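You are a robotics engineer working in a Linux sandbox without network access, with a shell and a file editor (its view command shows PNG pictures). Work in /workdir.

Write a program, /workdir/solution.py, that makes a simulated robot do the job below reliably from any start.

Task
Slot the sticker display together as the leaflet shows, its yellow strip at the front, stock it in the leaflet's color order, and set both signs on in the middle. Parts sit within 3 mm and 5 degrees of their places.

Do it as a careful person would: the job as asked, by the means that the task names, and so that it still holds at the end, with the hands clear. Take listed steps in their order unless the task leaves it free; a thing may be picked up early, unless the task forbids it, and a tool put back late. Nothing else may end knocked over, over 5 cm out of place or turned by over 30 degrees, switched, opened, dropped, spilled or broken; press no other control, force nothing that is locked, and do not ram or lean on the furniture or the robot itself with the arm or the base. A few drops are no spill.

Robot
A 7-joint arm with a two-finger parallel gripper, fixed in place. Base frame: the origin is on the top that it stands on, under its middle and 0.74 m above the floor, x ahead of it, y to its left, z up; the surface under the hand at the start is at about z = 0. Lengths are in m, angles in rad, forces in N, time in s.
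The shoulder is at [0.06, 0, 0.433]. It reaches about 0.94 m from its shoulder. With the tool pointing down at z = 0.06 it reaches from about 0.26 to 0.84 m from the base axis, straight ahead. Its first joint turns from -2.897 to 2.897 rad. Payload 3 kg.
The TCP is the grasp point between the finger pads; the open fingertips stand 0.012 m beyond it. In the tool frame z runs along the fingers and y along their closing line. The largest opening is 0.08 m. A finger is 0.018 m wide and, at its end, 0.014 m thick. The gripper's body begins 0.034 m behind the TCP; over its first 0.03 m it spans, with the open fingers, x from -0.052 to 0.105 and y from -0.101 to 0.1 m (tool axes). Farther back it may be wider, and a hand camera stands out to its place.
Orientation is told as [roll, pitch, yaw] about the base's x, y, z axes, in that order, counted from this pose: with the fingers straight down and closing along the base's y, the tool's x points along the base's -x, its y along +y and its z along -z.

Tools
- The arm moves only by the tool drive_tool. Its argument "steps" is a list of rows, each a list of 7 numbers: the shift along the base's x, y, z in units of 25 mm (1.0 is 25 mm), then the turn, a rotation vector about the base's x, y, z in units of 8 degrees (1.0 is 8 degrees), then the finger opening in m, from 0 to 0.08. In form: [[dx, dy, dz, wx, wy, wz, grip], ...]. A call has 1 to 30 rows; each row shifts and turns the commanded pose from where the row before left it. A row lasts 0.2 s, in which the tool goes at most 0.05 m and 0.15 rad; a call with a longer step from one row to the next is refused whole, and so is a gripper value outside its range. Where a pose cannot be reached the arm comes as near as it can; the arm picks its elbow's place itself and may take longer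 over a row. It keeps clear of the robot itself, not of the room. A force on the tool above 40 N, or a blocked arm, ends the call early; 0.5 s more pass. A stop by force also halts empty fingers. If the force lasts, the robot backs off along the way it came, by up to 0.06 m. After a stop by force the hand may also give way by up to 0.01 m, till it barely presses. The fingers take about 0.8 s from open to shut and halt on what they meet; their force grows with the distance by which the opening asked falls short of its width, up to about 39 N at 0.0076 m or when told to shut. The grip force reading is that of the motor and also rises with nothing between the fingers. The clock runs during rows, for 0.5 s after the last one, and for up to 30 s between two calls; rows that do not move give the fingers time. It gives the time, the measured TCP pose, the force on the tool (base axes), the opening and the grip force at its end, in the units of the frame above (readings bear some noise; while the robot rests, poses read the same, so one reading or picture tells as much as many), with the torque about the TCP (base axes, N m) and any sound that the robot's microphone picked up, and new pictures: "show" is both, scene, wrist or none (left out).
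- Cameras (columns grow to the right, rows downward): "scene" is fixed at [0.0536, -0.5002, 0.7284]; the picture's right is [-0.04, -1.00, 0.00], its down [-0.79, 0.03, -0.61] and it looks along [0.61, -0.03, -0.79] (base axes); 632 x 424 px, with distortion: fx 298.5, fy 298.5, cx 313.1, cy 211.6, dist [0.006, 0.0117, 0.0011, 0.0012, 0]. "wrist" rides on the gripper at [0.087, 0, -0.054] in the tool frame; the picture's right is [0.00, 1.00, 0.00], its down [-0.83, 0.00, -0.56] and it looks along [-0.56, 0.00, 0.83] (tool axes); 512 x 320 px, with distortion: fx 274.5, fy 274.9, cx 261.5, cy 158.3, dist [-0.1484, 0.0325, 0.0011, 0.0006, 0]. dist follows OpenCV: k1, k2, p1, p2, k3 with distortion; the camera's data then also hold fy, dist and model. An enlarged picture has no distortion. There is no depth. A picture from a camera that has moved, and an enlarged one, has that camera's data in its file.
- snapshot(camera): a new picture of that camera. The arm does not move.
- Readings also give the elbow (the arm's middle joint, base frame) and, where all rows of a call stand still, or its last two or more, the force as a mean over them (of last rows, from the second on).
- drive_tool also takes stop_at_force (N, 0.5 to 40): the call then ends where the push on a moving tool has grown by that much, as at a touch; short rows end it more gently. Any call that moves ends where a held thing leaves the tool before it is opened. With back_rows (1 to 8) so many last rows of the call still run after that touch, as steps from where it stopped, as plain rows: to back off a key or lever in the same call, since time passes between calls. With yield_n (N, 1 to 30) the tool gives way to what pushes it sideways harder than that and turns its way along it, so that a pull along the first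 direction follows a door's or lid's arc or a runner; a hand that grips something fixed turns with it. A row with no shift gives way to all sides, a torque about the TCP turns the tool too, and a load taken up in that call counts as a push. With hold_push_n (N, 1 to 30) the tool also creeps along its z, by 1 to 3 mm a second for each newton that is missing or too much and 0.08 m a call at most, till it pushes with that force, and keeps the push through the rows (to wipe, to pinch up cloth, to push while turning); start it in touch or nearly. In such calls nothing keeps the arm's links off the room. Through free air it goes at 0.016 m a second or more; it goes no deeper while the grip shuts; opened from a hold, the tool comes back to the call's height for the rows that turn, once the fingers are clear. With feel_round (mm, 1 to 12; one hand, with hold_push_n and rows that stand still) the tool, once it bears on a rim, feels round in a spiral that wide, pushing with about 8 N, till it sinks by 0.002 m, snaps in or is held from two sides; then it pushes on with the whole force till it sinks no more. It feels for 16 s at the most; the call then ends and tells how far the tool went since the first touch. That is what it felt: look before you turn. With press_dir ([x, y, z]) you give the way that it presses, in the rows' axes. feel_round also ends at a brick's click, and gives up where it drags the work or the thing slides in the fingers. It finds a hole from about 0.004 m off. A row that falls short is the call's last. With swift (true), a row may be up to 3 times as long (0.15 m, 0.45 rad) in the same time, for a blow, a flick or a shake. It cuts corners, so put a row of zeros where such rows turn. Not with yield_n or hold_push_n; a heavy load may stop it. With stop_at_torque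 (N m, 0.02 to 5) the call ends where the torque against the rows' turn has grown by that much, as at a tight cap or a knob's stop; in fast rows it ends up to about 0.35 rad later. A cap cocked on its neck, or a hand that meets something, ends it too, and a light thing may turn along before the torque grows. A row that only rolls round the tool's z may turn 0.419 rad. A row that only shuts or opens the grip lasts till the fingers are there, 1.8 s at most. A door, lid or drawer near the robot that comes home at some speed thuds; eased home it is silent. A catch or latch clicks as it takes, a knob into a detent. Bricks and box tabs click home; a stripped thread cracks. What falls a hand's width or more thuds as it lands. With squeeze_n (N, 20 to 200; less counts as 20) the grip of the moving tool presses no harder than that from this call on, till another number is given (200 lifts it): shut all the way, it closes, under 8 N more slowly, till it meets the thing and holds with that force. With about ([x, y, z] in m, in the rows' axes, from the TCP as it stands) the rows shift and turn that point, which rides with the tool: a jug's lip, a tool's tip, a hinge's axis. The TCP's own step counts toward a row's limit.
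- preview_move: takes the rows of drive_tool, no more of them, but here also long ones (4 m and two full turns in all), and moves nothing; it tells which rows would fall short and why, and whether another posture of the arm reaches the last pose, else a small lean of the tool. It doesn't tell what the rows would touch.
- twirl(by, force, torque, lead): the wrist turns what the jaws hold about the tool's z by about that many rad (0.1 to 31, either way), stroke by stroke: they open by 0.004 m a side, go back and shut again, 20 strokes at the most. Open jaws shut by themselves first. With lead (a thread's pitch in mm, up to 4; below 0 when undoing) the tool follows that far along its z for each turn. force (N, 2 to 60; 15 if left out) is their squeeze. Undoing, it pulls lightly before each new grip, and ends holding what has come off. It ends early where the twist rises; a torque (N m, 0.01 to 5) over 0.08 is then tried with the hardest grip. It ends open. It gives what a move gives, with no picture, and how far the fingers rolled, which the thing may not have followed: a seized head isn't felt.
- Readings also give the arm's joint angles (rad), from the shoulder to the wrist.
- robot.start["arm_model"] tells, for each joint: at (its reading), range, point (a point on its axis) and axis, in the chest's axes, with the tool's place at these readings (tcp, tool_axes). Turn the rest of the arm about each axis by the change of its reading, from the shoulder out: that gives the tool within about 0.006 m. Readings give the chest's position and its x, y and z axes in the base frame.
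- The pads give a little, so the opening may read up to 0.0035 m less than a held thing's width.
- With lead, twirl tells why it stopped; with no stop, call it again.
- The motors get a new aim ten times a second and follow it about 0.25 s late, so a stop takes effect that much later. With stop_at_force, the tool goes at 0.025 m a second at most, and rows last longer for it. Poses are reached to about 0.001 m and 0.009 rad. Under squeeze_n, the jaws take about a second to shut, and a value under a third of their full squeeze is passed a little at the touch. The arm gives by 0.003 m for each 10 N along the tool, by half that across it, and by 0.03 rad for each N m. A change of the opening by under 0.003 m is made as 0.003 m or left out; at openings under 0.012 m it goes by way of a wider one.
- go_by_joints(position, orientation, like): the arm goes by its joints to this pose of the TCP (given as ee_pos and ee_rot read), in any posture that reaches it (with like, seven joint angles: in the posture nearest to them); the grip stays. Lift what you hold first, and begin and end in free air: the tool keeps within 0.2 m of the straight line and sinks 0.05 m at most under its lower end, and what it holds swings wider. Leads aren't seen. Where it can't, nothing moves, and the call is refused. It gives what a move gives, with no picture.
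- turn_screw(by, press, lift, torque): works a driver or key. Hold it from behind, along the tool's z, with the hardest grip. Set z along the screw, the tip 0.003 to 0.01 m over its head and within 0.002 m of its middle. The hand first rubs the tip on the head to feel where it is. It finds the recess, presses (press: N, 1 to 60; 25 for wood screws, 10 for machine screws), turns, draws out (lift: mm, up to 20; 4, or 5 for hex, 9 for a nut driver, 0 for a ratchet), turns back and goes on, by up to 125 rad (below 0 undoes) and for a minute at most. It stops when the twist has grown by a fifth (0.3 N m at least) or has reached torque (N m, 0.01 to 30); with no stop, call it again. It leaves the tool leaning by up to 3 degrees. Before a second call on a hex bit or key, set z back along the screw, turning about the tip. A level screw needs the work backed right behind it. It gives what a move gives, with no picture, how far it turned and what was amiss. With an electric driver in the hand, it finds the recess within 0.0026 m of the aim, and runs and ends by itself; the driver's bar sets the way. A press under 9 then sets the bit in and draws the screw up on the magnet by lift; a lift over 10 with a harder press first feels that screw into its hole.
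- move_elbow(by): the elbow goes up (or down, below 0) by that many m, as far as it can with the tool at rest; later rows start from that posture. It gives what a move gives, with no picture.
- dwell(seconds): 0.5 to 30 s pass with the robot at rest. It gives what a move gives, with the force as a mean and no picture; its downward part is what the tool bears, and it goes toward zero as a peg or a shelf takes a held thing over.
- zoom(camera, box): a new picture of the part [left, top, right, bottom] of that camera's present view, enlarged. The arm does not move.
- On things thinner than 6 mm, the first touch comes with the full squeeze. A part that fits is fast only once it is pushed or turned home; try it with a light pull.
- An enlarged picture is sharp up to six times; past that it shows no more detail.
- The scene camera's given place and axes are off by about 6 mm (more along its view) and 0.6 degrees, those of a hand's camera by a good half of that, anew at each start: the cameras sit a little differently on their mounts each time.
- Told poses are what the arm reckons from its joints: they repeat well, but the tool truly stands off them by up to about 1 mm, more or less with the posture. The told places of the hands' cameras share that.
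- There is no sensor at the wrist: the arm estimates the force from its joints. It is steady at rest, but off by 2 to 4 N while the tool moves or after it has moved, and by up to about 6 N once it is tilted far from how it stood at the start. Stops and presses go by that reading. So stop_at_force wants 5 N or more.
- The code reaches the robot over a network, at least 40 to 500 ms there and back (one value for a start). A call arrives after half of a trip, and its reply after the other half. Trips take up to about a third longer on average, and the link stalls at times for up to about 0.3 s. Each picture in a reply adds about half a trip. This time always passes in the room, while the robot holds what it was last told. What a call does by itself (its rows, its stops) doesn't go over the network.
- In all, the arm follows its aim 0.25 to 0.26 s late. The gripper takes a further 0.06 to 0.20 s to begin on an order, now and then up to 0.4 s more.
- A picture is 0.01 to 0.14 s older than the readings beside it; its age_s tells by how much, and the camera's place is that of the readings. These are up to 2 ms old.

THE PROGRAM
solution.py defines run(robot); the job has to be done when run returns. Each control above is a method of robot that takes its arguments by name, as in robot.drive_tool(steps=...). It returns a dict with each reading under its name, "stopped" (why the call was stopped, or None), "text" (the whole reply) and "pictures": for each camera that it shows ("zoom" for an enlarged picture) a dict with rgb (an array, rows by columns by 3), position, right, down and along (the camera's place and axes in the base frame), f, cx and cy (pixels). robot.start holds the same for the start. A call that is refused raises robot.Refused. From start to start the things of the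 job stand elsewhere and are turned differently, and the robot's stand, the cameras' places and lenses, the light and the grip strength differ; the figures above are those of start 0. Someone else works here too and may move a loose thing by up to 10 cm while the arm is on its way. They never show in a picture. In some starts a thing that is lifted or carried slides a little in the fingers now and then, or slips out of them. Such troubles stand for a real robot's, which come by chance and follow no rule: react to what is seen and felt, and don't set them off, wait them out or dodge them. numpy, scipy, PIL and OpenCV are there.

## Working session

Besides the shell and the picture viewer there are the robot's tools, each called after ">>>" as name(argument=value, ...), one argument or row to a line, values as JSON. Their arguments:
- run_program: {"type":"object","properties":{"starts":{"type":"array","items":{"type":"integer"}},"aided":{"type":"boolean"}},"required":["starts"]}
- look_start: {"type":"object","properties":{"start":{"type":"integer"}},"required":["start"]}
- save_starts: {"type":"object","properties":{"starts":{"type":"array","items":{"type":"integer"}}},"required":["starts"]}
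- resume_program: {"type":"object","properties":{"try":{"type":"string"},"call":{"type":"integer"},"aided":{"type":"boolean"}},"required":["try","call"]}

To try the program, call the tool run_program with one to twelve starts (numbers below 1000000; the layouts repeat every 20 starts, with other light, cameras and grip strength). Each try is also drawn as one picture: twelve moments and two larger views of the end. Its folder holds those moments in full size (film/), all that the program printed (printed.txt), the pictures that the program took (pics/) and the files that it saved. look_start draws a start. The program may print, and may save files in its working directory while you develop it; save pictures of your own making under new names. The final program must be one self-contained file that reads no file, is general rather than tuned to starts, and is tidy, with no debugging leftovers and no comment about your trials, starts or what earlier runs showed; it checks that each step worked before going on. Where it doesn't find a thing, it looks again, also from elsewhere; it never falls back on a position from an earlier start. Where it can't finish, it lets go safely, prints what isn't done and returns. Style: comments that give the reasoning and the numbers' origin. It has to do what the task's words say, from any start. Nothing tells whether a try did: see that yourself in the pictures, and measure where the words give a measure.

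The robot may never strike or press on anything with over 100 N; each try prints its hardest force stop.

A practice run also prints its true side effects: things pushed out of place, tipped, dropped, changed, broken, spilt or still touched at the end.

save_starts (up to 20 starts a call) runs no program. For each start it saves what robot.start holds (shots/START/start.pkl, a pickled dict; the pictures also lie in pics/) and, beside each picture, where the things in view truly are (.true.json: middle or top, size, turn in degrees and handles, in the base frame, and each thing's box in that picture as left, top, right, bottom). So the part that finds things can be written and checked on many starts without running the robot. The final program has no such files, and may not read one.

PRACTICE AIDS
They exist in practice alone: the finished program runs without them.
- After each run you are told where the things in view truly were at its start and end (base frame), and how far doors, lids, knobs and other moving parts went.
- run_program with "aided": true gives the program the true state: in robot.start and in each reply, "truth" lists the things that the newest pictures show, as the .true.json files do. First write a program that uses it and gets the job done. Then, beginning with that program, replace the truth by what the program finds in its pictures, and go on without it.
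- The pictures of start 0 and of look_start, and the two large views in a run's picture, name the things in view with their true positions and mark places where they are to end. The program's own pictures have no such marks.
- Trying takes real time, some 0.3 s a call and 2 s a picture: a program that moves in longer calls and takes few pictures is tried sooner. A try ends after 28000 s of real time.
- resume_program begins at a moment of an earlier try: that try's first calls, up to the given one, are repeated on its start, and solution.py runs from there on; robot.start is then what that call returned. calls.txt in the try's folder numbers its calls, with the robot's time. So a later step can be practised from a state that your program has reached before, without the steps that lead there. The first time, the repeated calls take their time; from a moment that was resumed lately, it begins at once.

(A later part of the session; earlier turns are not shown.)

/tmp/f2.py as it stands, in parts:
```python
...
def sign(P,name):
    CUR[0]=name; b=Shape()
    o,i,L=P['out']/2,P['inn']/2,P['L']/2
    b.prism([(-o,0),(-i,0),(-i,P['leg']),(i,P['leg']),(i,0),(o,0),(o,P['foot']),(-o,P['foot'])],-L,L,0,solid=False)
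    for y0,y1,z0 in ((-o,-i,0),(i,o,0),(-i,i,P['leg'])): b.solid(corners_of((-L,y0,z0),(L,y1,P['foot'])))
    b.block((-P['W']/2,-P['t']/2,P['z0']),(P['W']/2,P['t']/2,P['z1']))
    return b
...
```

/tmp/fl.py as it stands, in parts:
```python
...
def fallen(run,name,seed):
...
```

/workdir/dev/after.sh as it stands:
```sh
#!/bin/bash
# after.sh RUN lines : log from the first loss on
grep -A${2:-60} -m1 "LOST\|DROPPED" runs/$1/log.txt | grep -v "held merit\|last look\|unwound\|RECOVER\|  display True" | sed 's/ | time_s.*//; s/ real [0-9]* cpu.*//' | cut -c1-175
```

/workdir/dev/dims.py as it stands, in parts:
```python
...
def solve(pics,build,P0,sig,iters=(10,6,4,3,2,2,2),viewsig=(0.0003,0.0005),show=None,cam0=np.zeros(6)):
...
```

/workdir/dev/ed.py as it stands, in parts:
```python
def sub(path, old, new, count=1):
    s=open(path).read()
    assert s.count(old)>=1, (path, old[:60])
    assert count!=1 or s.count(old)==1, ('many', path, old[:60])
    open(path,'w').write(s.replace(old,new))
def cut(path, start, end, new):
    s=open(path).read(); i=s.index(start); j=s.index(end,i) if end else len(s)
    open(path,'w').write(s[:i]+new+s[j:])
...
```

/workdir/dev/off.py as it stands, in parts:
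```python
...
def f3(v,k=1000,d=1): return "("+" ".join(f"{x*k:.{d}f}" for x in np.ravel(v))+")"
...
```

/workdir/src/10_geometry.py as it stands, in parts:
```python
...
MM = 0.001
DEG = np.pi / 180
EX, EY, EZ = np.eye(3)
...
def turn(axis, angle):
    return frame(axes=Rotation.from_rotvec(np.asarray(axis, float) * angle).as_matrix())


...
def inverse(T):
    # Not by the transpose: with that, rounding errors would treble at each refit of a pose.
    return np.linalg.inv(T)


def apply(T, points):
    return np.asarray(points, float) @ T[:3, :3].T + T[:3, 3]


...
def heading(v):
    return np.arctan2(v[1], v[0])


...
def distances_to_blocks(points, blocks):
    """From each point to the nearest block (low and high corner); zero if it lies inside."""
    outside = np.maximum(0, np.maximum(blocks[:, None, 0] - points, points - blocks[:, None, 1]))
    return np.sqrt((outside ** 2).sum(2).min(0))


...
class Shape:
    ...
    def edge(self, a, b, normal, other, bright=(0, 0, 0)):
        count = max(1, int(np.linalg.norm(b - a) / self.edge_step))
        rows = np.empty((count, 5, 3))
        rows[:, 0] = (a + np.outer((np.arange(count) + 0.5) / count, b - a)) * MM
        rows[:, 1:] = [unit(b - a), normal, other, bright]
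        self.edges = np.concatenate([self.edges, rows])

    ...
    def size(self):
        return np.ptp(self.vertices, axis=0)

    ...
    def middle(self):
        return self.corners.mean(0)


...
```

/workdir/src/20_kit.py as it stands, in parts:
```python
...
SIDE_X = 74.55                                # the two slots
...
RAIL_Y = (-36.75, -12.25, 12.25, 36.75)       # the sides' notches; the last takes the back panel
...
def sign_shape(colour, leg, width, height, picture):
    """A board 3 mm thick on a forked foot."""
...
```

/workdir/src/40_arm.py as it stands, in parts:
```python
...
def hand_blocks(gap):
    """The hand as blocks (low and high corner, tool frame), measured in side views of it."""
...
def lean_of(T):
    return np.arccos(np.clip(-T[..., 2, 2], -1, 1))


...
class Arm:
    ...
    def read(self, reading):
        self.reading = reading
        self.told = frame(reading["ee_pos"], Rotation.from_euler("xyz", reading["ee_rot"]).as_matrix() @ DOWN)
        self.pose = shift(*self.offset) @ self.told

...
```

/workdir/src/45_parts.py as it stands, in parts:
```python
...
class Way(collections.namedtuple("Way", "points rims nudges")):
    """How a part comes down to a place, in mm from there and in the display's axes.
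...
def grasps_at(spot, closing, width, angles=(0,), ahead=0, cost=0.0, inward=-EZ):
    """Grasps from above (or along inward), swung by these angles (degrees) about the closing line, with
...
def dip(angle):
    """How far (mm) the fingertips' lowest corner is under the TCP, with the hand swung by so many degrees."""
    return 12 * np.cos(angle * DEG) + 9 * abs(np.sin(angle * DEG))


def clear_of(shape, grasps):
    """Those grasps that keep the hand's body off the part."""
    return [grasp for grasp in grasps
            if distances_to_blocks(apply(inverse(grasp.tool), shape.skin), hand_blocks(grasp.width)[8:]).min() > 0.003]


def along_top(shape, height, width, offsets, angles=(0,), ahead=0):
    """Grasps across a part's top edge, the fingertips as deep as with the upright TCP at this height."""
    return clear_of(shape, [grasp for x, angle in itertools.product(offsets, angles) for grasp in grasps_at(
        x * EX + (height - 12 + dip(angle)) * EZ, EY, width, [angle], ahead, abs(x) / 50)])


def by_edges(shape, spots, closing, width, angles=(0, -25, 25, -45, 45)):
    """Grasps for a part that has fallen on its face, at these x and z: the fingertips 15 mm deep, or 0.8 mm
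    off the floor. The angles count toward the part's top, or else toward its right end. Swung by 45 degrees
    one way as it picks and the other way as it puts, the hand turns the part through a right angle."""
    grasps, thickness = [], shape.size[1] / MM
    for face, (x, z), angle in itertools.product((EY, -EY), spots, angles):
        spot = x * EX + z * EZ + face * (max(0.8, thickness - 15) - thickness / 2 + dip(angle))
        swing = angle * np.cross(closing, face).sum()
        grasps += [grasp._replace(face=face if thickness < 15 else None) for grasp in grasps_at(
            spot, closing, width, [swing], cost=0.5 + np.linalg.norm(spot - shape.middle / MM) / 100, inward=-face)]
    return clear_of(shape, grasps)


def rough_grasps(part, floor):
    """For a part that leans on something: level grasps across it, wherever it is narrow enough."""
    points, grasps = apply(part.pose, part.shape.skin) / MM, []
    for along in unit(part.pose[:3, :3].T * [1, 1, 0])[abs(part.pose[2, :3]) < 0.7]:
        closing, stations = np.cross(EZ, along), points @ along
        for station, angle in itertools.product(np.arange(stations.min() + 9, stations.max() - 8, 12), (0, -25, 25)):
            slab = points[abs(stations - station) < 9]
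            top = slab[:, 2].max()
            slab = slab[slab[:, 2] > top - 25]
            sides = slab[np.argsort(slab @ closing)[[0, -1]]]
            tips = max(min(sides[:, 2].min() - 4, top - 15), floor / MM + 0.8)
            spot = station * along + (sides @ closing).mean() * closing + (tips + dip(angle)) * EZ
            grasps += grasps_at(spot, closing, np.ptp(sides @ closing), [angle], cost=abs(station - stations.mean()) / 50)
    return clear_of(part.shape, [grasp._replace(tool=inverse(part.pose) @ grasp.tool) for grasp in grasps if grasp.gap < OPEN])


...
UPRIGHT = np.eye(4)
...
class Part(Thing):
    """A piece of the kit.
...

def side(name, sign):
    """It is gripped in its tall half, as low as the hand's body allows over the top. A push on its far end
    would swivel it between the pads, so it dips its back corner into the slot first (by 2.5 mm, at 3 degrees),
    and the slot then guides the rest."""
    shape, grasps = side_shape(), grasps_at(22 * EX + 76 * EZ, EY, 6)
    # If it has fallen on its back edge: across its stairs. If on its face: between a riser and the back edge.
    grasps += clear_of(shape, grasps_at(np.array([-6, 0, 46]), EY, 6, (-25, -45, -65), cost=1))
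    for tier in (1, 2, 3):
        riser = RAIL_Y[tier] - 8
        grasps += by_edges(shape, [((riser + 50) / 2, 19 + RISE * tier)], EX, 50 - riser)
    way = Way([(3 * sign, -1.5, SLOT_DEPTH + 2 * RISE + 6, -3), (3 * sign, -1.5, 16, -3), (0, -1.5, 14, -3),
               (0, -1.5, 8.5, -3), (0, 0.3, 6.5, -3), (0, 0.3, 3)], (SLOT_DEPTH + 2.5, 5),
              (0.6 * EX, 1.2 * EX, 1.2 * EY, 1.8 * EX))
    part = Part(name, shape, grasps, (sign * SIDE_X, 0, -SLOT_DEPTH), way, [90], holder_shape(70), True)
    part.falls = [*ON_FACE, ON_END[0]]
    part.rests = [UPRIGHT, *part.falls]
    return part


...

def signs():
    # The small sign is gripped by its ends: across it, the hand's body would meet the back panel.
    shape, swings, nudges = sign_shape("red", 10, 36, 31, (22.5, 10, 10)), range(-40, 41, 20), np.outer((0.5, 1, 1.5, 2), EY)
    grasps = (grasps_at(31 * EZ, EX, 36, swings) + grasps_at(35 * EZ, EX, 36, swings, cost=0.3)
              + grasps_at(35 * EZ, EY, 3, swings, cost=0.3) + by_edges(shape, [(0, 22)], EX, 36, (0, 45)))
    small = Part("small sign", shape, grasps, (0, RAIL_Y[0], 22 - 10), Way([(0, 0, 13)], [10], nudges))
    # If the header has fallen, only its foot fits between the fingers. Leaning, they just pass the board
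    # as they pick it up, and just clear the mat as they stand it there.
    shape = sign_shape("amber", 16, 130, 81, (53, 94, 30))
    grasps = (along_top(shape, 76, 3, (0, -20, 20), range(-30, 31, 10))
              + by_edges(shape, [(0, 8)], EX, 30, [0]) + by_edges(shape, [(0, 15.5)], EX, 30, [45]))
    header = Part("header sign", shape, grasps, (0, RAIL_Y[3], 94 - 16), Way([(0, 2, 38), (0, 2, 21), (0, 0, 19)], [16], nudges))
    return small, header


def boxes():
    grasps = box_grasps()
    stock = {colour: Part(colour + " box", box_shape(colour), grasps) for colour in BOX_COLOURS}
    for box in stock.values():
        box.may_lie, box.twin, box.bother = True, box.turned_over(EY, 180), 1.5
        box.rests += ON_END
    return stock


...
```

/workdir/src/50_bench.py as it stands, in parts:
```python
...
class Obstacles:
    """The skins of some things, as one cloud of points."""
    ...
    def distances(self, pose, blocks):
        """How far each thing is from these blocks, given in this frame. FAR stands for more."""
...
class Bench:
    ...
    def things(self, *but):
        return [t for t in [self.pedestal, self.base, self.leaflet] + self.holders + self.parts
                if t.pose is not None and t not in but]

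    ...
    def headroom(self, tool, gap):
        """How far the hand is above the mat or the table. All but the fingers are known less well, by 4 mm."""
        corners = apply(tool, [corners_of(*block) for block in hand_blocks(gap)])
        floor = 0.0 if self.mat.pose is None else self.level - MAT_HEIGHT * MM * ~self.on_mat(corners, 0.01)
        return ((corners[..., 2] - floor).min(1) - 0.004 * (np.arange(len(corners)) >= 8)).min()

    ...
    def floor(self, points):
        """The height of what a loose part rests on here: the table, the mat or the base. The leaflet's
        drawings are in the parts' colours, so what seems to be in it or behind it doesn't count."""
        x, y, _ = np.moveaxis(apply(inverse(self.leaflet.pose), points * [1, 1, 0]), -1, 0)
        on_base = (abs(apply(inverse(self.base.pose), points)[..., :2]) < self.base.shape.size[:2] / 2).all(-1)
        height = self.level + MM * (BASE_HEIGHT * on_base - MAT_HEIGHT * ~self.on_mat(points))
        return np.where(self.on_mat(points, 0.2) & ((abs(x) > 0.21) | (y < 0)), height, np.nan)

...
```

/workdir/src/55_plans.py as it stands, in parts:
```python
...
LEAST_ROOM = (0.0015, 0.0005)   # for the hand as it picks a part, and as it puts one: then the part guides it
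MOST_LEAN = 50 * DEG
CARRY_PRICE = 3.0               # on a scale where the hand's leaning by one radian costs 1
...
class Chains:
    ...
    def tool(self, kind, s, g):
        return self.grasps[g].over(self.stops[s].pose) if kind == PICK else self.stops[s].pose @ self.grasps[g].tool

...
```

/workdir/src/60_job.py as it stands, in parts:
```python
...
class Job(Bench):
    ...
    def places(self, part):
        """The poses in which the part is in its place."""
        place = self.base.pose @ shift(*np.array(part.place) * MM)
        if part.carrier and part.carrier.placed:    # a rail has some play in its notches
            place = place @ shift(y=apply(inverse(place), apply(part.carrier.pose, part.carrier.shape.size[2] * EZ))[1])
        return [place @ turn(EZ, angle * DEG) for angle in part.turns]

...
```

```bash
cd /workdir; for r in 94; do echo == $r; grep -A90 -m1 "DROPPED ON PURPOSE small" runs/025_start$r/log.txt | grep -v "held merit\|last look\|unwound\|RECOVER\|  display True" | sed 's/ | time_s.*//; s/ real [0-9]* cpu.*//' | cut -c1-175 | head -70; done
```

```text
== 94
[176  354s]   DROPPED ON PURPOSE small sign from 69 mm
[176  354s]   LOST small sign
[176  354s] TROUBLE in hover : it slipped out of the fingers
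[178  357s] SMALL SIGN
[180  363s]   seek small sign True (513.3 -81.1 13.0) 
[187  385s]   STUDIED small sign True [1.29, 1.41, 1.58] at (12 154 -15) up [-0.   -0.99 -0.15] 
[195  408s]   took small sign (-0 -8 7) w 36 open 47 gap 35.0 lean 0 roll 0 price 3.67 r 0.52 
[198  417s]   lower h=0.1 off (-0.1 0.4) F (-2 -0 4)  
[200  420s]   parked at (-183 101 -12) up [-0.  -1.  -0.2]
[200  420s] SMALL SIGN
[208  448s]   STUDIED small sign True [1.35, 1.52, 1.52] at (-182 116 -15) up [ 0.    0.99 -0.14] 
[216  467s]   took small sign (3 9 14) w 31 open 45 gap 30.3 lean 0 roll 0 price 3.31 r 0.34 
[219  472s]   lower h=-0.2 off (0.5 0.1) F (-1 -0 1)  
[221  475s]   parked at (-183 101 -12) up [ 0.   1.  -0.1]
[221  475s] SMALL SIGN
[229  498s]   STUDIED small sign True [1.37, 1.53, 1.57] at (-183 116 -15) up [-0.01  0.99 -0.16] 
[237  517s]   took small sign (3 9 14) w 31 open 45 gap 30.3 lean 0 roll 0 price 3.30 r 0.34 
[240  522s]   lower h=-0.2 off (-0.4 -0.4) F (-2 0 2)  
[242  525s]   parked at (-183 101 -12) up [-0.   1.  -0.2]
[242  525s] SMALL SIGN
[252  555s]   STUDIED small sign True [1.36, 1.57, 1.47] at (-184 116 -15) up [-0.    0.99 -0.15] 
[260  574s]   took small sign (3 9 14) w 31 open 45 gap 30.3 lean 0 roll 0 price 3.31 r 0.34 
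[263  579s]   lower h=0.1 off (0.3 -0.6) F (-0 -0 2)  
[265  582s]   parked at (-183 101 -12) up [-0.   1.  -0.2]
[265  582s] SMALL SIGN
[273  605s]   STUDIED small sign True [1.37, 1.56, 1.59] at (-182 115 -14) up [-0.01  0.99 -0.16] 
[281  623s]   took small sign (3 9 14) w 31 open 45 gap 30.3 lean 0 roll 0 price 3.30 r 0.34 
[284  628s]   lower h=-0.6 off (0.4 -0.1) F (-2 -0 3)  
[286  631s]   parked at (-183 101 -12) up [-0.   1.  -0.2]
[286  631s] SMALL SIGN
[295  656s]   STUDIED small sign True [1.37, 1.55, 1.52] at (-183 116 -15) up [-0.01  0.99 -0.15] 
[303  674s]   took small sign (3 10 14) w 31 open 45 gap 30.3 lean 0 roll 0 price 3.30 r 0.34 
[306  679s]   lower h=-0.1 off (0.5 -0.0) F (-0 -1 3)  
[308  681s]   parked at (-182 101 -12) up [-0.   1.  -0.2]
[308  681s] SMALL SIGN
[319  712s]   STUDIED small sign True [1.38, 1.55, 1.59] at (-183 116 -15) up [ 0.   -0.99 -0.16] 
[327  730s]   took small sign (3 -10 14) w 31 open 45 gap 30.3 lean 0 roll 0 price 3.31 r 0.34 
[330  735s]   lower h=-0.1 off (0.1 -0.0) F (-1 -0 2)  
[332  738s]   parked at (-182 101 -12) up [ 0.  -1.  -0.2]
[332  738s] SMALL SIGN
[340  761s]   STUDIED small sign True [1.37, 1.54, 1.54] at (-183 116 -15) up [ 0.   -0.99 -0.15] 
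[348  780s]   took small sign (3 -9 14) w 31 open 45 gap 30.3 lean 0 roll 0 price 3.30 r 0.34 
[351  786s]   lower h=-0.3 off (0.6 0.7) F (-2 1 3)  
[353  788s]   parked at (-182 101 -12) up [ 0.  -1.  -0.2]
[353  788s] SMALL SIGN
[361  812s]   STUDIED small sign True [1.37, 1.54, 1.56] at (-183 117 -15) up [ 0.02 -0.99 -0.15] 
[369  831s]   took small sign (3 -10 14) w 31 open 45 gap 30.3 lean 0 roll 0 price 3.31 r 0.34 
[372  836s]   lower h=-0.6 off (0.3 0.3) F (-2 -1 3)  
[374  839s]   parked at (-182 101 -12) up [ 0.  -1.  -0.1]
[374  839s] SMALL SIGN
[384  870s]   STUDIED small sign True [1.38, 1.54, 1.57] at (-184 116 -14) up [-0.02  0.99 -0.15] 
[392  888s]   took small sign (3 9 14) w 31 open 45 gap 30.3 lean 0 roll 0 price 3.30 r 0.34 
[395  893s]   lower h=-0.3 off (-0.5 0.1) F (-1 0 3)  
[397  896s]   parked at (-182 101 -12) up [-0.   1.  -0.2]
[397  896s] SMALL SIGN
[406  920s]   STUDIED small sign True [1.37, 1.55, 1.51] at (-183 116 -15) up [-0.02  0.99 -0.14] 
[414  938s]   took small sign (3 10 14) w 31 open 45 gap 30.3 lean 0 roll 0 price 3.30 r 0.34 
[417  943s]   lower h=-0.7 off (-0.0 -0.2) F (-1 1 3)  
[419  946s]   parked at (-182 101 -12) up [-0.   1.  -0.1]
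[419  946s] SMALL SIGN
[427  970s]   STUDIED small sign True [1.38, 1.54, 1.54] at (-184 116 -15) up [-0.01  0.99 -0.14] 
[435  988s]   took small sign (3 10 14) w 31 open 45 gap 30.3 lean 0 roll 0 price 3.30 r 0.34 
[438  993s]   lower h=-0.4 off (-0.1 0.5) F (-2 1 2)  
```

```bash
cd /workdir; for r in 94 95 97; do echo == $r; grep -A90 -m1 "DROPPED ON PURPOSE header" runs/025_start$r/log.txt | grep -v "held merit\|last look\|unwound\|RECOVER\|  display True\|inspect.*ok 2" | sed 's/ | time_s.*//; s/ real [0-9]* cpu.*//' | cut -c1-200 | head -32; done; grep -A12 -m1 "DROPPED ON PURPOSE small" runs/025_start95/log.txt | cut -c1-170;  grep -A22 -m1 "DROPPED ON PURPOSE small" runs/025_start92/log.txt | cut -c1-170
```

```text
== 94
[474 1066s]   DROPPED ON PURPOSE header sign from 86 mm
[474 1066s]   LOST header sign
[474 1066s] TROUBLE in hover : it slipped out of the fingers
[476 1068s] HEADER SIGN
[478 1070s]   seek header sign True (653.6 -131.9 49.3) 
[485 1079s]   took header sign (20 0 76) w 3 open 12 gap 2.4 lean 0 roll 0 price 4.14 r 0.69 
[488 1088s]   lower h=0.2 off (0.9 0.3) F (-1 0 3)  
[491 1090s]   inspect header sign ok 1 merit 1.56 0.8 mm 0.2 deg (0.7 0.1 -0.0) 
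[491 1090s] REVIEW
[495 1098s]   inspect high step BAD 2 merit 1.08 0.5 mm 0.2 deg (-0.2 -0.5 -0.2)  TRUE-est (0 0 0) tilt 0/0 yaw 0
[498 1104s] SMALL SIGN
[506 1131s]   STUDIED small sign True [1.38, 1.55, 1.49] at (-183 116 -16) up [-0.    0.99 -0.14] 
[514 1150s]   took small sign (3 10 14) w 31 open 46 gap 30.3 lean 0 roll 0 price 3.30 r 0.34 
[517 1155s]   lower h=-0.6 off (-0.1 -0.4) F (-2 1 2)  
[519 1157s]   parked at (-182 101 -13) up [-0.   1.  -0.1]
[519 1157s] SMALL SIGN
[528 1182s]   STUDIED small sign True [1.38, 1.55, 1.59] at (-184 116 -16) up [-0.   -0.99 -0.16] 
[536 1201s]   took small sign (3 -10 14) w 31 open 46 gap 30.3 lean 0 roll 0 price 3.30 r 0.34 
[539 1206s]   lower h=-0.6 off (0.3 0.1) F (-1 0 1)  
[541 1210s]   parked at (-181 101 -12) up [-0.  -1.  -0.2]
[541 1210s] SMALL SIGN
[552 1240s]   STUDIED small sign True [1.36, 1.56, 1.56] at (-183 116 -15) up [ 0.01 -0.99 -0.15] 
[560 1259s]   took small sign (3 -10 14) w 31 open 45 gap 30.3 lean 0 roll 0 price 3.30 r 0.34 
[563 1264s]   lower h=-0.3 off (0.3 0.5) F (-2 -0 2)  
[565 1267s]   parked at (-181 101 -12) up [ 0.  -1.  -0.1]
[565 1267s] SMALL SIGN
[573 1291s]   STUDIED small sign True [1.38, 1.56, 1.58] at (-182 117 -15) up [-0.   -0.99 -0.15] 
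[581 1310s]   took small sign (3 -10 14) w 31 open 45 gap 30.3 lean 0 roll 0 price 3.30 r 0.34 
[584 1315s]   lower h=-0.6 off (-0.1 -0.1) F (-2 1 3)  
[586 1319s]   parked at (-181 101 -12) up [-0.  -1.  -0.2]
[586 1319s] SMALL SIGN
[595 1344s]   STUDIED small sign True [1.38, 1.57, 1.55] at (-183 116 -15) up [-0.   -0.99 -0.15] 
== 95
[243  546s]   DROPPED ON PURPOSE header sign from 131 mm
[243  546s]   LOST header sign
[243  546s] TROUBLE in hover : it slipped out of the fingers
[245  548s] HEADER SIGN
[247  550s]   seek header sign True (485.3 315.1 14.1) 
[254  572s]   STUDIED header sign True [1.08, 1.62, 1.62] at (66 114 -8) up [-0.03  0.98  0.17] 
[262  590s]   took header sign (-44 4 51) w 62 open 68 gap 60.4 lean 0 roll 0 price 5.19 r 0.61 
[265  600s]   lower h=-1.7 off (0.2 0.1) F (-1 0 -0)  
[267  603s]   parked at (181 -45 -15) up [-0.   1.   0.2]
[267  603s] HEADER SIGN
[274  624s]   STUDIED header sign True [1.22, 1.37, 1.37] at (193 -6 -16) up [ 0.    1.   -0.04] 
[281  641s]   took header sign (-44 11 50) w 62 open 74 gap 61.0 lean 0 roll 0 price 4.35 r 0.78 
[284  647s]   lower h=-0.3 off (0.9 0.4) F (0 -2 -1)  
[286  650s]   parked at (180 -46 -14) up [ 0.  1. -0.]
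[286  650s] HEADER SIGN
[293  670s]   STUDIED header sign True [1.26, 1.37, 1.37] at (194 -7 -16) up [ 0.    1.   -0.04] 
[300  688s]   took header sign (-44 11 50) w 62 open 74 gap 61.0 lean 0 roll 0 price 4.35 r 0.78 
[303  693s]   lower h=0.4 off (0.0 0.3) F (-1 1 1)  
[305  696s]   parked at (180 -46 -14) up [ 0.  1. -0.]
[305  696s] HEADER SIGN
[312  717s]   STUDIED header sign True [1.23, 1.37, 1.37] at (193 -8 -16) up [ 0.    1.   -0.04] 
[319  734s]   took header sign (-44 11 50) w 62 open 75 gap 61.1 lean 0 roll 0 price 4.35 r 0.78 
[322  739s]   lower h=-0.4 off (-0.3 0.0) F (-3 -0 -2)  
[324  742s]   parked at (180 -46 -14) up [ 0.  1. -0.]
[324  742s] HEADER SIGN
[331  763s]   STUDIED header sign True [1.27, 1.39, 1.11] at (193 -8 -16) up [ 0.    1.   -0.04] 
[338  780s]   took header sign (-44 11 50) w 62 open 75 gap 61.1 lean 0 roll 0 price 4.35 r 0.78 
[341  786s]   lower h=-0.3 off (-0.2 -0.2) F (-0 -0 -1)  
[343  788s]   parked at (180 -46 -14) up [ 0.  1. -0.]
[343  788s] HEADER SIGN
[350  810s]   STUDIED header sign True [1.28, 1.38, 1.38] at (193 -8 -16) up [ 0.    1.   -0.04] 
[357  826s]   took header sign (-44 11 50) w 62 open 75 gap 61.1 lean 0 roll 0 price 4.35 r 0.78 
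== 97
[254  586s]   DROPPED ON PURPOSE header sign from 129 mm
[254  586s]   LOST header sign
[254  586s] TROUBLE in hover : it slipped out of the fingers
[256  589s] HEADER SIGN
[258  592s]   seek header sign True (480.5 -268.4 12.9) 
[265  615s]   STUDIED header sign True [0.97, 1.62, 1.61] at (81 117 -7) up [-0.03  0.98  0.18] 
[274  636s]   took blue box (0 0 60) w 46 open 59 gap 45.1 lean 0 roll 0 price 3.27 r 0.62  TRUE-est (0 0 0) tilt 0/0 yaw -1
[277  645s]   lower h=-0.8 off (-0.2 -0.1) F (1 1 2)  
[279  648s]   parked at (172 -57 -18) up [0. 0. 1.]
[279  648s] HEADER SIGN
[286  660s]   took header sign (-32 4 51) w 62 open 68 gap 60.2 lean 0 roll 0 price 4.99 r 0.57 
[289  669s]   lower h=0.9 off (-0.5 0.0) F (1 -1 4)  
[291  674s]   parked at (268 14 -14) up [-0.   1.   0.2]
[291  674s] HEADER SIGN
[298  696s]   STUDIED header sign True [1.48, 1.61, 1.61] at (261 55 -15) up [ 0.    1.   -0.04] 
[304  715s] TROUBLE in move : the arm fell 6 mm and 1 degrees short (stopped in row 6: the force on the tool changed by as much as was asked; the commanded pose now lies on the row's line, as far alon
[304  715s]    goal (690.6 -316.8 21.6) text time_s: 715.4 ee_pos: [0.6909, -0.3172, 0.0272] ee_rot: [-0.002, -0.009, 0.154] contact_force: [-1.4, -0.4, 3.1] torque: [0.07, -0.18, 0.12] finger_gap: 0.
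[306  720s] HEADER SIGN
[313  743s]   STUDIED header sign True [1.5, 1.62, 1.62] at (261 55 -15) up [ 0.    1.   -0.04] 
[322  772s]   took header sign (-32 10 50) w 62 open 69 gap 61.1 lean 0 roll 0 price 5.17 r 0.76 
[325  778s]   lower h=-0.2 off (-0.6 -0.2) F (-1 -1 3)  
[327  782s]   parked at (268 13 -13) up [ 0.  1. -0.]
[327  782s] HEADER SIGN
[335  814s]   STUDIED header sign True [1.46, 1.61, 1.61] at (261 53 -15) up [ 0.    1.   -0.04] 
[344  844s]   took header sign (-32 10 50) w 62 open 69 gap 61.1 lean 0 roll 0 price 5.36 r 0.76 
[348  859s]   lower h=0.4 off (0.6 -0.5) F (1 -1 4)  
[350  863s]   parked at (-194 160 -13) up [ 0.  1. -0.]
[350  863s] HEADER SIGN
[358  887s]   STUDIED header sign True [1.61, 1.64, 1.64] at (-208 122 -14) up [ 0.    1.   -0.01] 
[365  905s]   took header sign (-32 9 50) w 62 open 74 gap 61.1 lean 0 roll 0 price 4.22 r 0.30 
[368  911s]   lower h=-0.8 off (0.4 -0.0) F (0 0 2)  
[370  914s]   parked at (-194 160 -14) up [ 0.  1. -0.]
[198  435s]   DROPPED ON PURPOSE small sign from 70 mm
[198  435s]   LOST small sign
[198  435s] TROUBLE in hover : it slipped out of the fingers
[198  435s]   RECOVER None
[200  437s] SMALL SIGN real 1369 cpu 55 j3 -0.2
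[202  439s]   seek small sign True (460.1 278.7 24.8) 
[209  461s]   STUDIED small sign True [1.42, 1.41, 1.4] at (23 107 -3) up [ 0. -0.  1.] 
[214  480s]   last look 1.50 (0.2 -0.1 -0.0)(-0.0 0.0 -0.1) 
[217  485s]   took small sign (0 0 31) w 36 open 46 gap 35.6 lean 40 roll 0 price 4.94 r 0.54 
[220  498s]   held merit 1.31 (0.1 0.1 -0.4)(0.0 0.5 -0.0) gap 35.6 
[221  501s]   lower h=8.7 off (0.1 -0.1) F (-1 -0 -1)  
[222  503s]   lower h=8.7 off (0.6 0.0) F (-2 1 -2)  
[223  505s]   lower h=8.7 off (0.5 0.2) F (-1 -0 -2)  
[368  916s]   DROPPED ON PURPOSE small sign from 30 mm
[368  916s]   LOST small sign
[368  916s] TROUBLE in hover : it slipped out of the fingers
[368  916s]   RECOVER None
[370  920s] SMALL SIGN real 3156 cpu 100 j3 0.4
[373  929s]   seek small sign True (650.0 73.7 25.4) 
[380  952s]   STUDIED small sign True [1.34, 1.33, 1.32] at (212 78 -2) up [0. 0. 1.] 
[385  969s]   last look 1.47 (-0.1 -0.2 0.0)(0.0 0.0 0.1) 
[388  976s]   took small sign (0 0 31) w 36 open 54 gap 35.6 lean 0 roll 0 price 3.14 r 0.65 
[390  980s]   held merit 1.38 (1.0 -0.0 0.7)(0.0 0.0 -0.0) gap 35.6 
[390  980s]   display True share 0.76 (-0.3 0.2 0.5)(-0.0 -0.0 0.0)
[391  984s]   lower h=9.2 off (1.3 -0.4) F (-2 1 3)  
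[392  986s]   lower h=9.0 off (0.8 0.2) F (-2 0 2)  
[393  988s]   lower h=9.1 off (0.6 -0.2) F (-1 1 2)  
[394  992s]   lower h=-1.1 off (0.3 1.5) F (-0 0 3)  
[399  999s]   inspect small sign ok 2 merit 1.57 1.0 mm 0.5 deg (0.1 0.4 -0.7) 
[399  999s] HEADER SIGN real 3406 cpu 106 j3 0.4
[403 1007s]   last look 1.60 (0.0 0.0 0.0)(0.0 0.0 0.0) 
[406 1013s]   took header sign (0 0 76) w 3 open 24 gap 3.1 lean 0 roll 0 price 3.03 r 0.38 
[408 1017s]   held merit 1.74 (-0.2 0.1 0.1)(0.0 0.0 -0.1) gap 3.1 
[408 1017s]   display True share 0.77 (0.1 -0.3 -0.3)(0.0 -0.0 -0.1)
[409 1022s]   lower h=0.8 off (0.3 -0.0) F (-1 0 2)  
[412 1026s]   inspect header sign ok 1 merit 1.56 0.7 mm 0.1 deg (0.7 -0.1 0.0) 
```

```bash
cd /workdir; for f in runs/0{1[5-9],2[0-5]}_*/log.txt; do awk -v f=$f '/DROPPED ON PURPOSE/{d=1; next} /LOST/{ if(!d) {last=$0; p=1}; d=0; next} p&&/slipped/{print f, last} {p=0}' $f; done | sed 's/.*LOST //' | sed 's/.* box/box/' | sort | uniq -c; for f in runs/0{1[5-9],2[0-5]}_*/log.txt; do grep -h "  took" $f; done | sed 's/.*took //; s/ (.*//; s/.* box/box/' | sort | uniq -c
```

```text
     16 box
      2 header sign
      4 high step
      2 middle rail
      1 rear rail
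      1 small sign
     68 back panel
    354 box
     67 front rail
     90 header sign
     78 high step
     83 left side
     75 low step
     64 middle rail
     57 rear rail
     66 right side
     82 small sign
```

```bash
cd /workdir; cat /tmp/fl.py; cat dev/off.py | head -90; cat dev/ed.py; dev/after.sh 025_start83 25
```

```text
exec(open('/workdir/dev/off.py').read().split("if __name__")[0])
import re
def state_for(run,name):
    for l in open(f'/workdir/runs/{run}/log.txt'):
        m=re.match(r'\[\s*(\d+)\s+\d+s\] '+name.upper()+' real',l)
        if m: return int(m.group(1))
def fallen(run,name,seed):
    rng=np.random.default_rng([seed,int(run[-2:]),len(name)])
    n=state_for(run,name); job,_=load_view(run,n,'state'); p=job.by[name]; p.may_lie=True
    home=p.middle.copy()
    for k in range(2000):
        s=rng.uniform(0.1,0.9); spot=home*(1-s)+job.base.middle*s+rng.normal(size=3)*(0.03+k*5e-5)
        st=stance(p.shape,ON_FACE[rng.integers(2)])
        T=frame([*spot[:2],0])@turn(EZ,rng.uniform(0,6.28))@st
        pts=apply(T,p.shape.skin); fl=job.floor(pts)
        if not np.ptp(fl)<0.001 or fl[0]<job.level-0.001: continue
        T=shift(z=fl[0])@T
        if Obstacles(job.things(p,job.base)).distances(T,p.shape.corners[None,[0,-1]]).min()>0.002: break
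    p.pose=T
    print('==',run,seed,name,f3(apply(inverse(job.base.pose),p.middle),d=0),'r %.2f'%np.linalg.norm(p.middle[:2]),'dir %.0f'%(((heading(T[:3,0])-heading(p.middle))/DEG+90)%180-90),'room %.0f'%(1000*Obstacles(job.things(p)).distances(T,p.shape.corners[None,[0,-1]]).min()))
    return job,p
def top(job,extra=()):
    im=np.full((420,820,3),60,np.uint8)
    for t in job.things()+list(extra):
        q=apply(inverse(job.base.pose),apply(t.pose,t.shape.vertices))[:,:2]*1000*[1,-1]+[400,300]
        c=PALETTE.get(t.shape.colour,[(0,0,0)])[-1]
        cv2.polylines(im,[cv2.convexHull(q.astype(np.int32))],True,c,1)
    q=apply(inverse(job.base.pose),apply(job.mat.pose,job.mat.shape.vertices))[:,:2]*1000*[1,-1]+[400,300]
    cv2.polylines(im,[cv2.convexHull(q.astype(np.int32))],True,(100,100,255),1)
    return im
if __name__=='__main__' and len(sys.argv)>3:
  for name in sys.argv[2].split(','):
    for run in sys.argv[3:]:
        job,p=fallen(run,name,int(sys.argv[1])); dry_run(job,True,name)
# offline helpers: load solution + a saved view as a Job
import sys, os, pickle, glob, time
sys.path.insert(0,'/workdir/dev')
exec(''.join(open(f).read() for f in sorted(glob.glob('/workdir/src/*.py'))))
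from util import save
class FakeRobot:
    def __init__(s,start): s.start=start
_h=open('/workdir/dev/hooks.py').read(); exec(_h[_h.index('def _restore'):_h.index('def _dump')])
def load_view(run,n=None,kind='view'):
    d0=glob.glob(f'/workdir/runs/{run}')[0]
    f=sorted(glob.glob(d0+'/view*.pkl'))[-1] if n is None else f'{d0}/{kind}{n:03d}.pkl'
    d=pickle.load(open(f,'rb'))
    st=d0+'/start.pkl'
    job=Job(FakeRobot(pickle.load(open(st if os.path.exists(st) else f"/workdir/shots/{int(d0.split('start')[-1])%20}/start.pkl",'rb'))))
    _restore(job,d); H=d['hand']
    job.arm.read(dict(job.arm.reading,finger_gap=d['gap'])); job.arm.pose=job.arm.aim=H; job.truth=d['truth']
    if 'rgb' not in d: return job,None
    T=d['told']
    view=View(dict(rgb=d['rgb'],position=T[:3,3],right=T[:3,0],down=T[:3,1],along=T[:3,2],f=d['f'],cx=d['centre'][0],cy=d['centre'][1]),job.camera if kind=='view' else Camera(),Thing('hand',fingers_shape(round(d['gap']/MM*2)/2),H))
    return job,view
def draw(view,things,scale=2):
    im=np.clip(view.rgb,0,255).astype(np.uint8); im=cv2.resize(im,None,fx=scale,fy=scale,interpolation=cv2.INTER_CUBIC)
    for t in things:
        P,sl,off=edge_offsets(view,t,[o for o in things if o is not t],2)
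        for q,o in zip((view.project(P)+.5)*scale-.5,off): cv2.circle(im,tuple(int(x) for x in np.round(q)),0,(0,255,0) if abs(o)<0.8 else (255,0,255),-1)
    return np.ascontiguousarray(im[::-1,::-1])
def dry_run(job,verbose=True,only=None):
    for w in job.sequence if only is None else [job.by[only]]:
        for k in range(7):
            if w.placed: break
            t=time.time(); c=job.plan(w)
            if not c:
                print('   FAIL',w.name,'r %.2f'%np.linalg.norm(w.middle[:2]),f3(apply(inverse(job.base.pose),w.middle),d=0),'t %.1f'%(time.time()-t)); w.pose=job.places(w)[0]; w.placed=True; break
            part,last,goal=c.part,c.stop.kind=='home',c.stop.pose
            l=lean_of(c.grasp.over(part.pose))/DEG
            if verbose or not last or c.price>4.5 or time.time()-t>2: print('  ',w.name,'|',part.name if part is not w else '','' if last else c.stop.kind.upper()+f3(apply(inverse(job.base.pose),goal[:3,3]),d=0)+str(goal[2,:3].round(1)),f3(c.grasp.tool[:3,3],d=0),'w %.0f'%(c.grasp.width*1000),'lean %.0f %.0f'%(l,lean_of(goal@c.grasp.tool)/DEG),'roll %.0f'%(c.grasp.roll/DEG),'price %.2f open %.0f t %.1f'%(c.price-3,c.opening*1000,time.time()-t))
            if not part.carrier and not part.holder:
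                cells=np.argwhere(np.isfinite(job.bare.votes)); job.bare.votes[tuple(cells[np.linalg.norm(job.bare.points(cells)-part.middle*[1,1,0],axis=1)<0.045].T)]=1
            part.pose=goal; part.placed=last
        else: print('   LOOP',w.name)
def f3(v,k=1000,d=1): return "("+" ".join(f"{x*k:.{d}f}" for x in np.ravel(v))+")"
def six(T):
    s=untwist(T); return f3(s[:3])+f3(s[3:],1/DEG)
if __name__=='__main__':
    # off.py run scale cols n n n : overlays with the poses known at the next saved view
    run,scale,cols=sys.argv[1],int(sys.argv[2]),int(sys.argv[3]); ims=[]
    for n in sys.argv[4:]:
        job,view=load_view(run,int(n)); ims.append(draw(view,job.things(),scale) if scale>1 else np.ascontiguousarray(view.rgb.astype(np.uint8)[::-1,::-1]))
        cv2.putText(ims[-1],n,(4,14),0,0.5,(255,0,255),1)
    save('a',ims,cols)
def sub(path, old, new, count=1):
    s=open(path).read()
    assert s.count(old)>=1, (path, old[:60])
    assert count!=1 or s.count(old)==1, ('many', path, old[:60])
    open(path,'w').write(s.replace(old,new))
def cut(path, start, end, new):
    s=open(path).read(); i=s.index(start); j=s.index(end,i) if end else len(s)
    open(path,'w').write(s[:i]+new+s[j:])
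G,K,V,A,P,B,N,J=['/workdir/src/'+f+'.py' for f in ('10_geometry','20_kit','30_vision','40_arm','45_parts','50_bench','55_plans','60_job')]
[ 79  170s]   DROPPED ON PURPOSE left side from 91 mm
[ 79  170s]   LOST left side
[ 79  170s] TROUBLE in hover : it slipped out of the fingers
[ 81  172s] LEFT SIDE
[ 83  173s]   seek left side True (410.2 -85.6 58.5)  TRUE-est (-1 -1 1) tilt 90/90 yaw -24
[ 93  205s]   STUDIED left side True [1.57, 1.57, 1.57] at (-71 133 32) up [-1. -0. -0.]  TRUE-est (-0 -0 1) tilt 90/90 yaw 13
[100  222s]   took left side (-33 0 33) w 6 open 24 gap 5.2 lean 0 roll 0 price 3.46 r 0.43  TRUE-est (0 -2 1) tilt 90/90 yaw 13
[103  231s]   lower h=0.4 off (0.9 -0.1) F (1 -1 -0)  
[105  234s]   parked at (-148 71 32) up [-1. -0. -0.]
[105  234s] LEFT SIDE
[113  258s]   STUDIED left side True [1.51, 1.53, 1.52] at (-191 96 32) up [-1. -0. -0.]  TRUE-est (-0 -1 1) tilt 90/90 yaw 8
[116  274s]   track orange box True merit 1.22 (-1.9 -2.3 -0.0)(-0.0 -0.0 0.6)  TRUE-est (-3 2 1) tilt 0/0 yaw -0
[121  281s]   took left side (-6 0 46) w 6 open 24 gap 6.0 lean 45 roll 0 price 5.89 r 0.41  TRUE-est (0 -2 1) tilt 90/90 yaw 8
[124  291s]   lower h=1.1 off (0.4 -0.7) F (2 -1 4)  
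[126  294s]   parked at (-252 127 -18) up [0. 0. 1.]
[126  294s] LEFT SIDE
[133  303s]   took left side (22 0 76) w 6 open 24 gap 6.0 lean 0 roll 0 price 3.09 r 0.35  TRUE-est (-0 -1 1) tilt 0/0 yaw 1
[136  313s]   lower h=5.8 off (0.0 -0.0) F (1 -1 2)  
```

```bash
cd /workdir; cat > /tmp/e1.py <<'EOF'
exec(open('/workdir/dev/ed.py').read())
cut(P,'def by_edges(','def rough_grasps','''def by_edges(shape, spots, closing, width, angles=(0, -25, 25, -45, 45), tipped=0.0):
    """Grasps for a part that has fallen on its face (its top tipped down by so many degrees more), at these x and z:
    the fingertips 15 mm deep, or 0.8 mm off the floor. The angles count toward the part's top, or else toward its right
    end. Swung by 45 degrees one way as it picks and the other way as it puts, the hand turns the part by a right angle."""
    grasps, thickness = [], shape.size[1] / MM
    for face, (x, z), angle in itertools.product((EY, -EY), spots, angles):
        spot, up = x * EX + z * EZ, face * np.cos(tipped * DEG) - EZ * np.sin(tipped * DEG)
        cost = 0.5 + np.linalg.norm(spot - shape.middle / MM) / 100
        spot += up * ((shape.vertices / MM - spot) @ up).min() + up * (max(0.8, thickness - 15) + dip(angle))
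        grasps += [grasp._replace(face=up if thickness < 15 else None) for grasp in grasps_at(
            spot, closing, width, [angle * np.cross(closing, face).sum()], cost=cost, inward=-up)]
    return clear_of(shape, grasps)


''')
cut(P,'    # If it has fallen on its back edge: across its stairs.','    way = Way([(3 * sign','''    # If it has fallen on its face, it is taken between its bottom edge and the flat top of one of its lower two stairs,
    # and stood on its back edge. From there it is taken across its faces.
    grasps += by_edges(shape, [(-45, 15)], EZ, 30) + by_edges(shape, [(-20, 27)], EZ, 54)
    grasps += clear_of(shape, grasps_at(np.array([-6, 0, 46]), EY, 6, (-25, -45, -65), cost=1))
''')
cut(P,'def signs():','def boxes():','''def sign(name, shape, grasps, place, way, tipped):
    """One that has fallen rests on its foot and its top edge, so it is turned by more than a right angle."""
    part = Part(name, shape, grasps, place, way)
    part.rests = [UPRIGHT, turn(EX, (90 + tipped) * DEG), turn(-EX, (90 + tipped) * DEG)]
    part.falls = part.rests[1:2]
    return part


def signs():
    # The small sign is gripped by its ends: across it, the hand's body would meet the back panel.
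    shape, swings, nudges = sign_shape("red", 10, 36, 31, (22.5, 10, 10)), range(-40, 41, 20), np.outer((0.5, 1, 1.5, 2), EY)
    grasps = (grasps_at(31 * EZ, EX, 36, swings) + grasps_at(35 * EZ, EX, 36, swings, cost=0.3)
              + grasps_at(35 * EZ, EY, 3, swings, cost=0.3) + by_edges(shape, [(0, 24)], EX, 36, (0, 25, 47, 50), 8.2))
    small = sign("small sign", shape, grasps, (0, RAIL_Y[0], 22 - 10), Way([(0, 0, 13)], [10], nudges), 8.2)
    # If the header has fallen, only its foot fits between the fingers. Leaning, they just pass the board
    # as they pick it up, and just clear the mat as they stand it there.
    shape = sign_shape("amber", 16, 130, 81, (53, 94, 30))
    grasps = (along_top(shape, 76, 3, (0, -20, 20), range(-30, 31, 10))
              + by_edges(shape, [(0, 8)], EX, 30, [0], 2.4) + by_edges(shape, [(0, 17)], EX, 30, [50], 2.4))
    way = Way([(0, 2, 38), (0, 2, 21), (0, 0, 19)], [16], nudges)
    return small, sign("header sign", shape, grasps, (0, RAIL_Y[3], 94 - 16), way, 2.4)


''')
sub(P,'def side(name, sign):','def side(name, hand):'); sub(P,'(3 * sign, -1.5, SLOT','(3 * hand, -1.5, SLOT'); sub(P,'(3 * sign, -1.5, 16','(3 * hand, -1.5, 16'); sub(P,'(sign * SIDE_X','(hand * SIDE_X')
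sub(N,'MOST_LEAN = 50 * DEG','MOST_LEAN = 52 * DEG')
EOF
python3 /tmp/e1.py; sed -i 's/st=stance(p.shape,ON_FACE\[rng.integers(2)\])/st=stance(p.shape,p.rests[1+rng.integers(2)])/' /tmp/fl.py
cat > /tmp/g1.py <<'EOF'
exec(open('/workdir/dev/off.py').read().split("if __name__")[0])
s,h=signs()
for p in (s,h,side('left side',-1)):
    for g in p.grasps:
        if g.face is None or g.face[1]<0 or g.tool[2,1]<-0.5 or g.tool[0,1]<-0.5: continue
        c=[apply(g.tool,np.array([x,0,12])*MM) for x in (-9,9)]
        print(p.name,f3(g.tool[:3,3]),'corners',f3(c[0]),f3(c[1]),'upright lean %.0f'%(lean_of(g.tool)/DEG), 'cam',g.tool[:3,0].round(2),'dist %.1f'%(1000*distances_to_blocks(apply(inverse(g.tool),p.shape.skin),hand_blocks(g.gap)).min()))
EOF
python3 /tmp/g1.py
```

```text
small sign (0.0 10.2 22.5) corners (0.0 -0.4 33.1) (0.0 -3.0 15.3) upright lean 98 cam [ 0.   -0.14 -0.99] dist 3.0
small sign (0.0 12.9 22.1) corners (0.0 -1.2 27.3) (0.0 4.0 10.1) upright lean 73 cam [ 0.    0.29 -0.96] dist 3.0
small sign (0.0 12.9 22.1) corners (0.0 -2.0 21.6) (0.0 9.2 7.6) upright lean 51 cam [ 0.    0.63 -0.78] dist 3.0
small sign (0.0 12.8 22.2) corners (0.0 -2.2 20.9) (0.0 9.8 7.4) upright lean 48 cam [ 0.    0.67 -0.75] dist 3.0
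header sign (0.0 8.2 7.7) corners (0.0 -3.4 17.1) (0.0 -4.1 -0.8) upright lean 92 cam [ 0.   -0.04 -1.  ] dist 1.9
header sign (0.0 11.2 16.5) corners (0.0 -3.5 13.7) (0.0 9.8 1.6) upright lean 42 cam [ 0.    0.74 -0.67] dist 0.0
left side (-45.0 9.8 15.0) corners (-54.0 -2.2 15.0) (-36.0 -2.2 15.0) upright lean 90 cam [ 1.  0. -0.] dist 3.0
left side (-45.0 12.5 15.0) corners (-48.1 -2.2 15.0) (-31.8 5.4 15.0) upright lean 90 cam [ 0.91  0.42 -0.  ] dist 2.4
left side (-45.0 12.5 15.0) corners (-58.2 5.4 15.0) (-41.9 -2.2 15.0) upright lean 90 cam [ 0.91 -0.42  0.  ] dist 3.0
left side (-45.0 12.6 15.0) corners (-42.9 -2.2 15.0) (-30.2 10.5 15.0) upright lean 90 cam [ 0.71  0.71 -0.  ] dist 3.0
left side (-20.0 9.8 27.0) corners (-29.0 -2.2 27.0) (-11.0 -2.2 27.0) upright lean 90 cam [ 1.  0. -0.] dist 3.0
left side (-20.0 12.5 27.0) corners (-23.1 -2.2 27.0) (-6.8 5.4 27.0) upright lean 90 cam [ 0.91  0.42 -0.  ] dist 2.2
left side (-20.0 12.5 27.0) corners (-33.2 5.4 27.0) (-16.9 -2.2 27.0) upright lean 90 cam [ 0.91 -0.42  0.  ] dist 3.0
left side (-20.0 12.6 27.0) corners (-17.9 -2.2 27.0) (-5.2 10.5 27.0) upright lean 90 cam [ 0.71  0.71 -0.  ] dist 3.0
left side (-20.0 12.6 27.0) corners (-34.8 10.5 27.0) (-22.1 -2.2 27.0) upright lean 90 cam [ 0.71 -0.71  0.  ] dist 3.0
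```

```bash
cd /workdir; sed -i 's/\[(0, 24)\], EX, 36, (0, 25, 47, 50)/[(0, 22)], EX, 36, (0, 25, 47, 50)/; s/\[(0, 17)\], EX, 30, \[50\]/[(0, 16.2)], EX, 30, [50]/' src/45_parts.py; ls runs | grep 023; (timeout 550 python3 /tmp/fl.py 1 "small sign,header sign" 023_start6{1,2,3,4,5,6} > /tmp/o1.txt 2>&1 &  timeout 550 python3 /tmp/fl.py 1 "left side,right side" 023_start6{1,2,3,4,5,6} > /tmp/o2.txt 2>&1; wait); cat /tmp/o1.txt /tmp/o2.txt | cut -c1-170
```

```text
023_start61
023_start63
023_start64
023_start65
023_start66
023_start67
023_start69
023_start70
023_start71
023_start72
023_start73
023_start76
== 023_start61 1 small sign (69 113 -14) r 0.60 dir -8 room 20
   FAIL small sign r 0.60 (69 113 -14) t 1.6
Traceback (most recent call last):
  File "/tmp/fl.py", line 34, in <module>
    job,p=fallen(run,name,int(sys.argv[1])); dry_run(job,True,name)
          ~~~~~~^^^^^^^^^^^^^^^^^^^^^^^^^^^
  File "/tmp/fl.py", line 9, in fallen
    n=state_for(run,name); job,_=load_view(run,n,'state'); p=job.by[name]; p.may_lie=True
  File "/tmp/fl.py", line 4, in state_for
    for l in open(f'/workdir/runs/{run}/log.txt'):
             ~~~~^^^^^^^^^^^^^^^^^^^^^^^^^^^^^^^^
FileNotFoundError: [Errno 2] No such file or directory: '/workdir/runs/023_start62/log.txt'
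== 023_start61 1 left side (-187 116 -15) r 0.43 dir -42 room 6
   left side | back panel MAT(77 117 -18)[0. 0. 1.] (-12 0 42) w 5 lean 0 0 roll 0 price 0.61 open 24 t 1.9
   left side |  MAT(-166 136 32)[-1.  0.  0.] (-20 -13 27) w 54 lean 45 45 roll 0 price 3.58 open 60 t 0.5
   left side |  MAT(-203 97 -18)[0. 0. 1.] (-6 0 46) w 6 lean 45 45 roll 0 price 2.86 open 24 t 0.3
   left side |   (22 0 76) w 6 lean 0 0 roll 0 price 0.15 open 24 t 0.0
Traceback (most recent call last):
  File "/tmp/fl.py", line 34, in <module>
    job,p=fallen(run,name,int(sys.argv[1])); dry_run(job,True,name)
          ~~~~~~^^^^^^^^^^^^^^^^^^^^^^^^^^^
  File "/tmp/fl.py", line 9, in fallen
    n=state_for(run,name); job,_=load_view(run,n,'state'); p=job.by[name]; p.may_lie=True
  File "/tmp/fl.py", line 4, in state_for
    for l in open(f'/workdir/runs/{run}/log.txt'):
             ~~~~^^^^^^^^^^^^^^^^^^^^^^^^^^^^^^^^
FileNotFoundError: [Errno 2] No such file or directory: '/workdir/runs/023_start62/log.txt'
```

```bash
cd /workdir; cat > /tmp/g2.py <<'EOF'
import sys; sys.argv=sys.argv[:1]
exec(open('/tmp/fl.py').read())
for run in ['023_start%d'%k for k in (61,63,64,65,66,67,69,70,71,72,73,76)]:
    job,p=fallen(run,'small sign',1)
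    print('facing-rel %.0f'%(((job.facing-heading(job.base.middle)/DEG)+180)%360-180),'r %.2f'%np.linalg.norm(job.base.middle[:2]))
    obs=Obstacles(job.things(p))
    for g in p.grasps:
        if g.face is None: continue
        for pl in job.places(p):
            T=pl@g.tool
            l=lean_of(T)/DEG
            if l>60: continue
            Tb=inverse(job.base.pose)@T
            if g.face[1]<0 or g.tool[1,0]*g.face[1]<0: continue
            print('   lean %.0f'%l,'front' if Tb[1,2]>0 else 'back','cam up' if T[2,0]>0 else 'cam down','reach',job.arm.chain.solve([T])[1],job.arm.chain.solve([T])[0].round(2)[0],'room %.1f'%(1000*obs.distances(T,hand_blocks(g.gap)).min()),'head %.1f'%(1000*job.headroom(T,g.gap)))
    if run[-2:]=='64': break
EOF
python3 /tmp/g2.py
```

```text
== 023_start61 1 small sign (69 113 -14) r 0.60 dir -8 room 20
facing-rel 51 r 0.63
   lean 51 back cam down reach [ True] [ 0.93  1.35 -0.8   2.17  0.32 -0.37  1.21] room 0.0 head -2.6
   lean 51 front cam down reach [ True] [-0.33  1.35  0.07  0.87  0.32  1.73 -2.73] room 0.2 head -2.7
   lean 48 back cam down reach [ True] [ 0.87  1.29 -0.78  2.17  0.25 -0.36  1.21] room 0.0 head 3.2
   lean 48 front cam down reach [ True] [-0.32  1.28  0.06  0.99  0.31  1.63 -2.74] room 2.1 head 3.1
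== 023_start63 1 small sign (20 152 -14) r 0.46 dir -17 room 20
facing-rel 58 r 0.57
   lean 51 back cam down reach [False] [ 0.91  1.46 -0.9   2.35  0.01 -0.52  1.55] room 0.0 head -2.6
   lean 51 front cam down reach [ True] [-0.45  1.17  0.05  1.22  0.25  1.6  -2.87] room 0.0 head -2.5
   lean 48 back cam down reach [False] [ 0.82  1.36 -0.85  2.35  0.01 -0.52  1.43] room 0.0 head 3.1
   lean 48 front cam down reach [ True] [-0.44  1.13  0.05  1.3   0.24  1.52 -2.87] room 0.0 head 3.3
== 023_start64 1 small sign (7 41 4) r 0.54 dir -63 room 0
facing-rel 58 r 0.57
   lean 51 back cam down reach [False] [ 0.91  1.46 -0.9   2.35  0.01 -0.52  1.56] room 2.4 head -2.6
   lean 51 front cam down reach [ True] [-0.45  1.17  0.05  1.23  0.25  1.59 -2.87] room 0.0 head -2.6
   lean 48 back cam down reach [False] [ 0.83  1.36 -0.85  2.35  0.01 -0.52  1.43] room 3.7 head 3.2
   lean 48 front cam down reach [ True] [-0.44  1.12  0.05  1.31  0.24  1.51 -2.87] room 0.0 head 3.2
```

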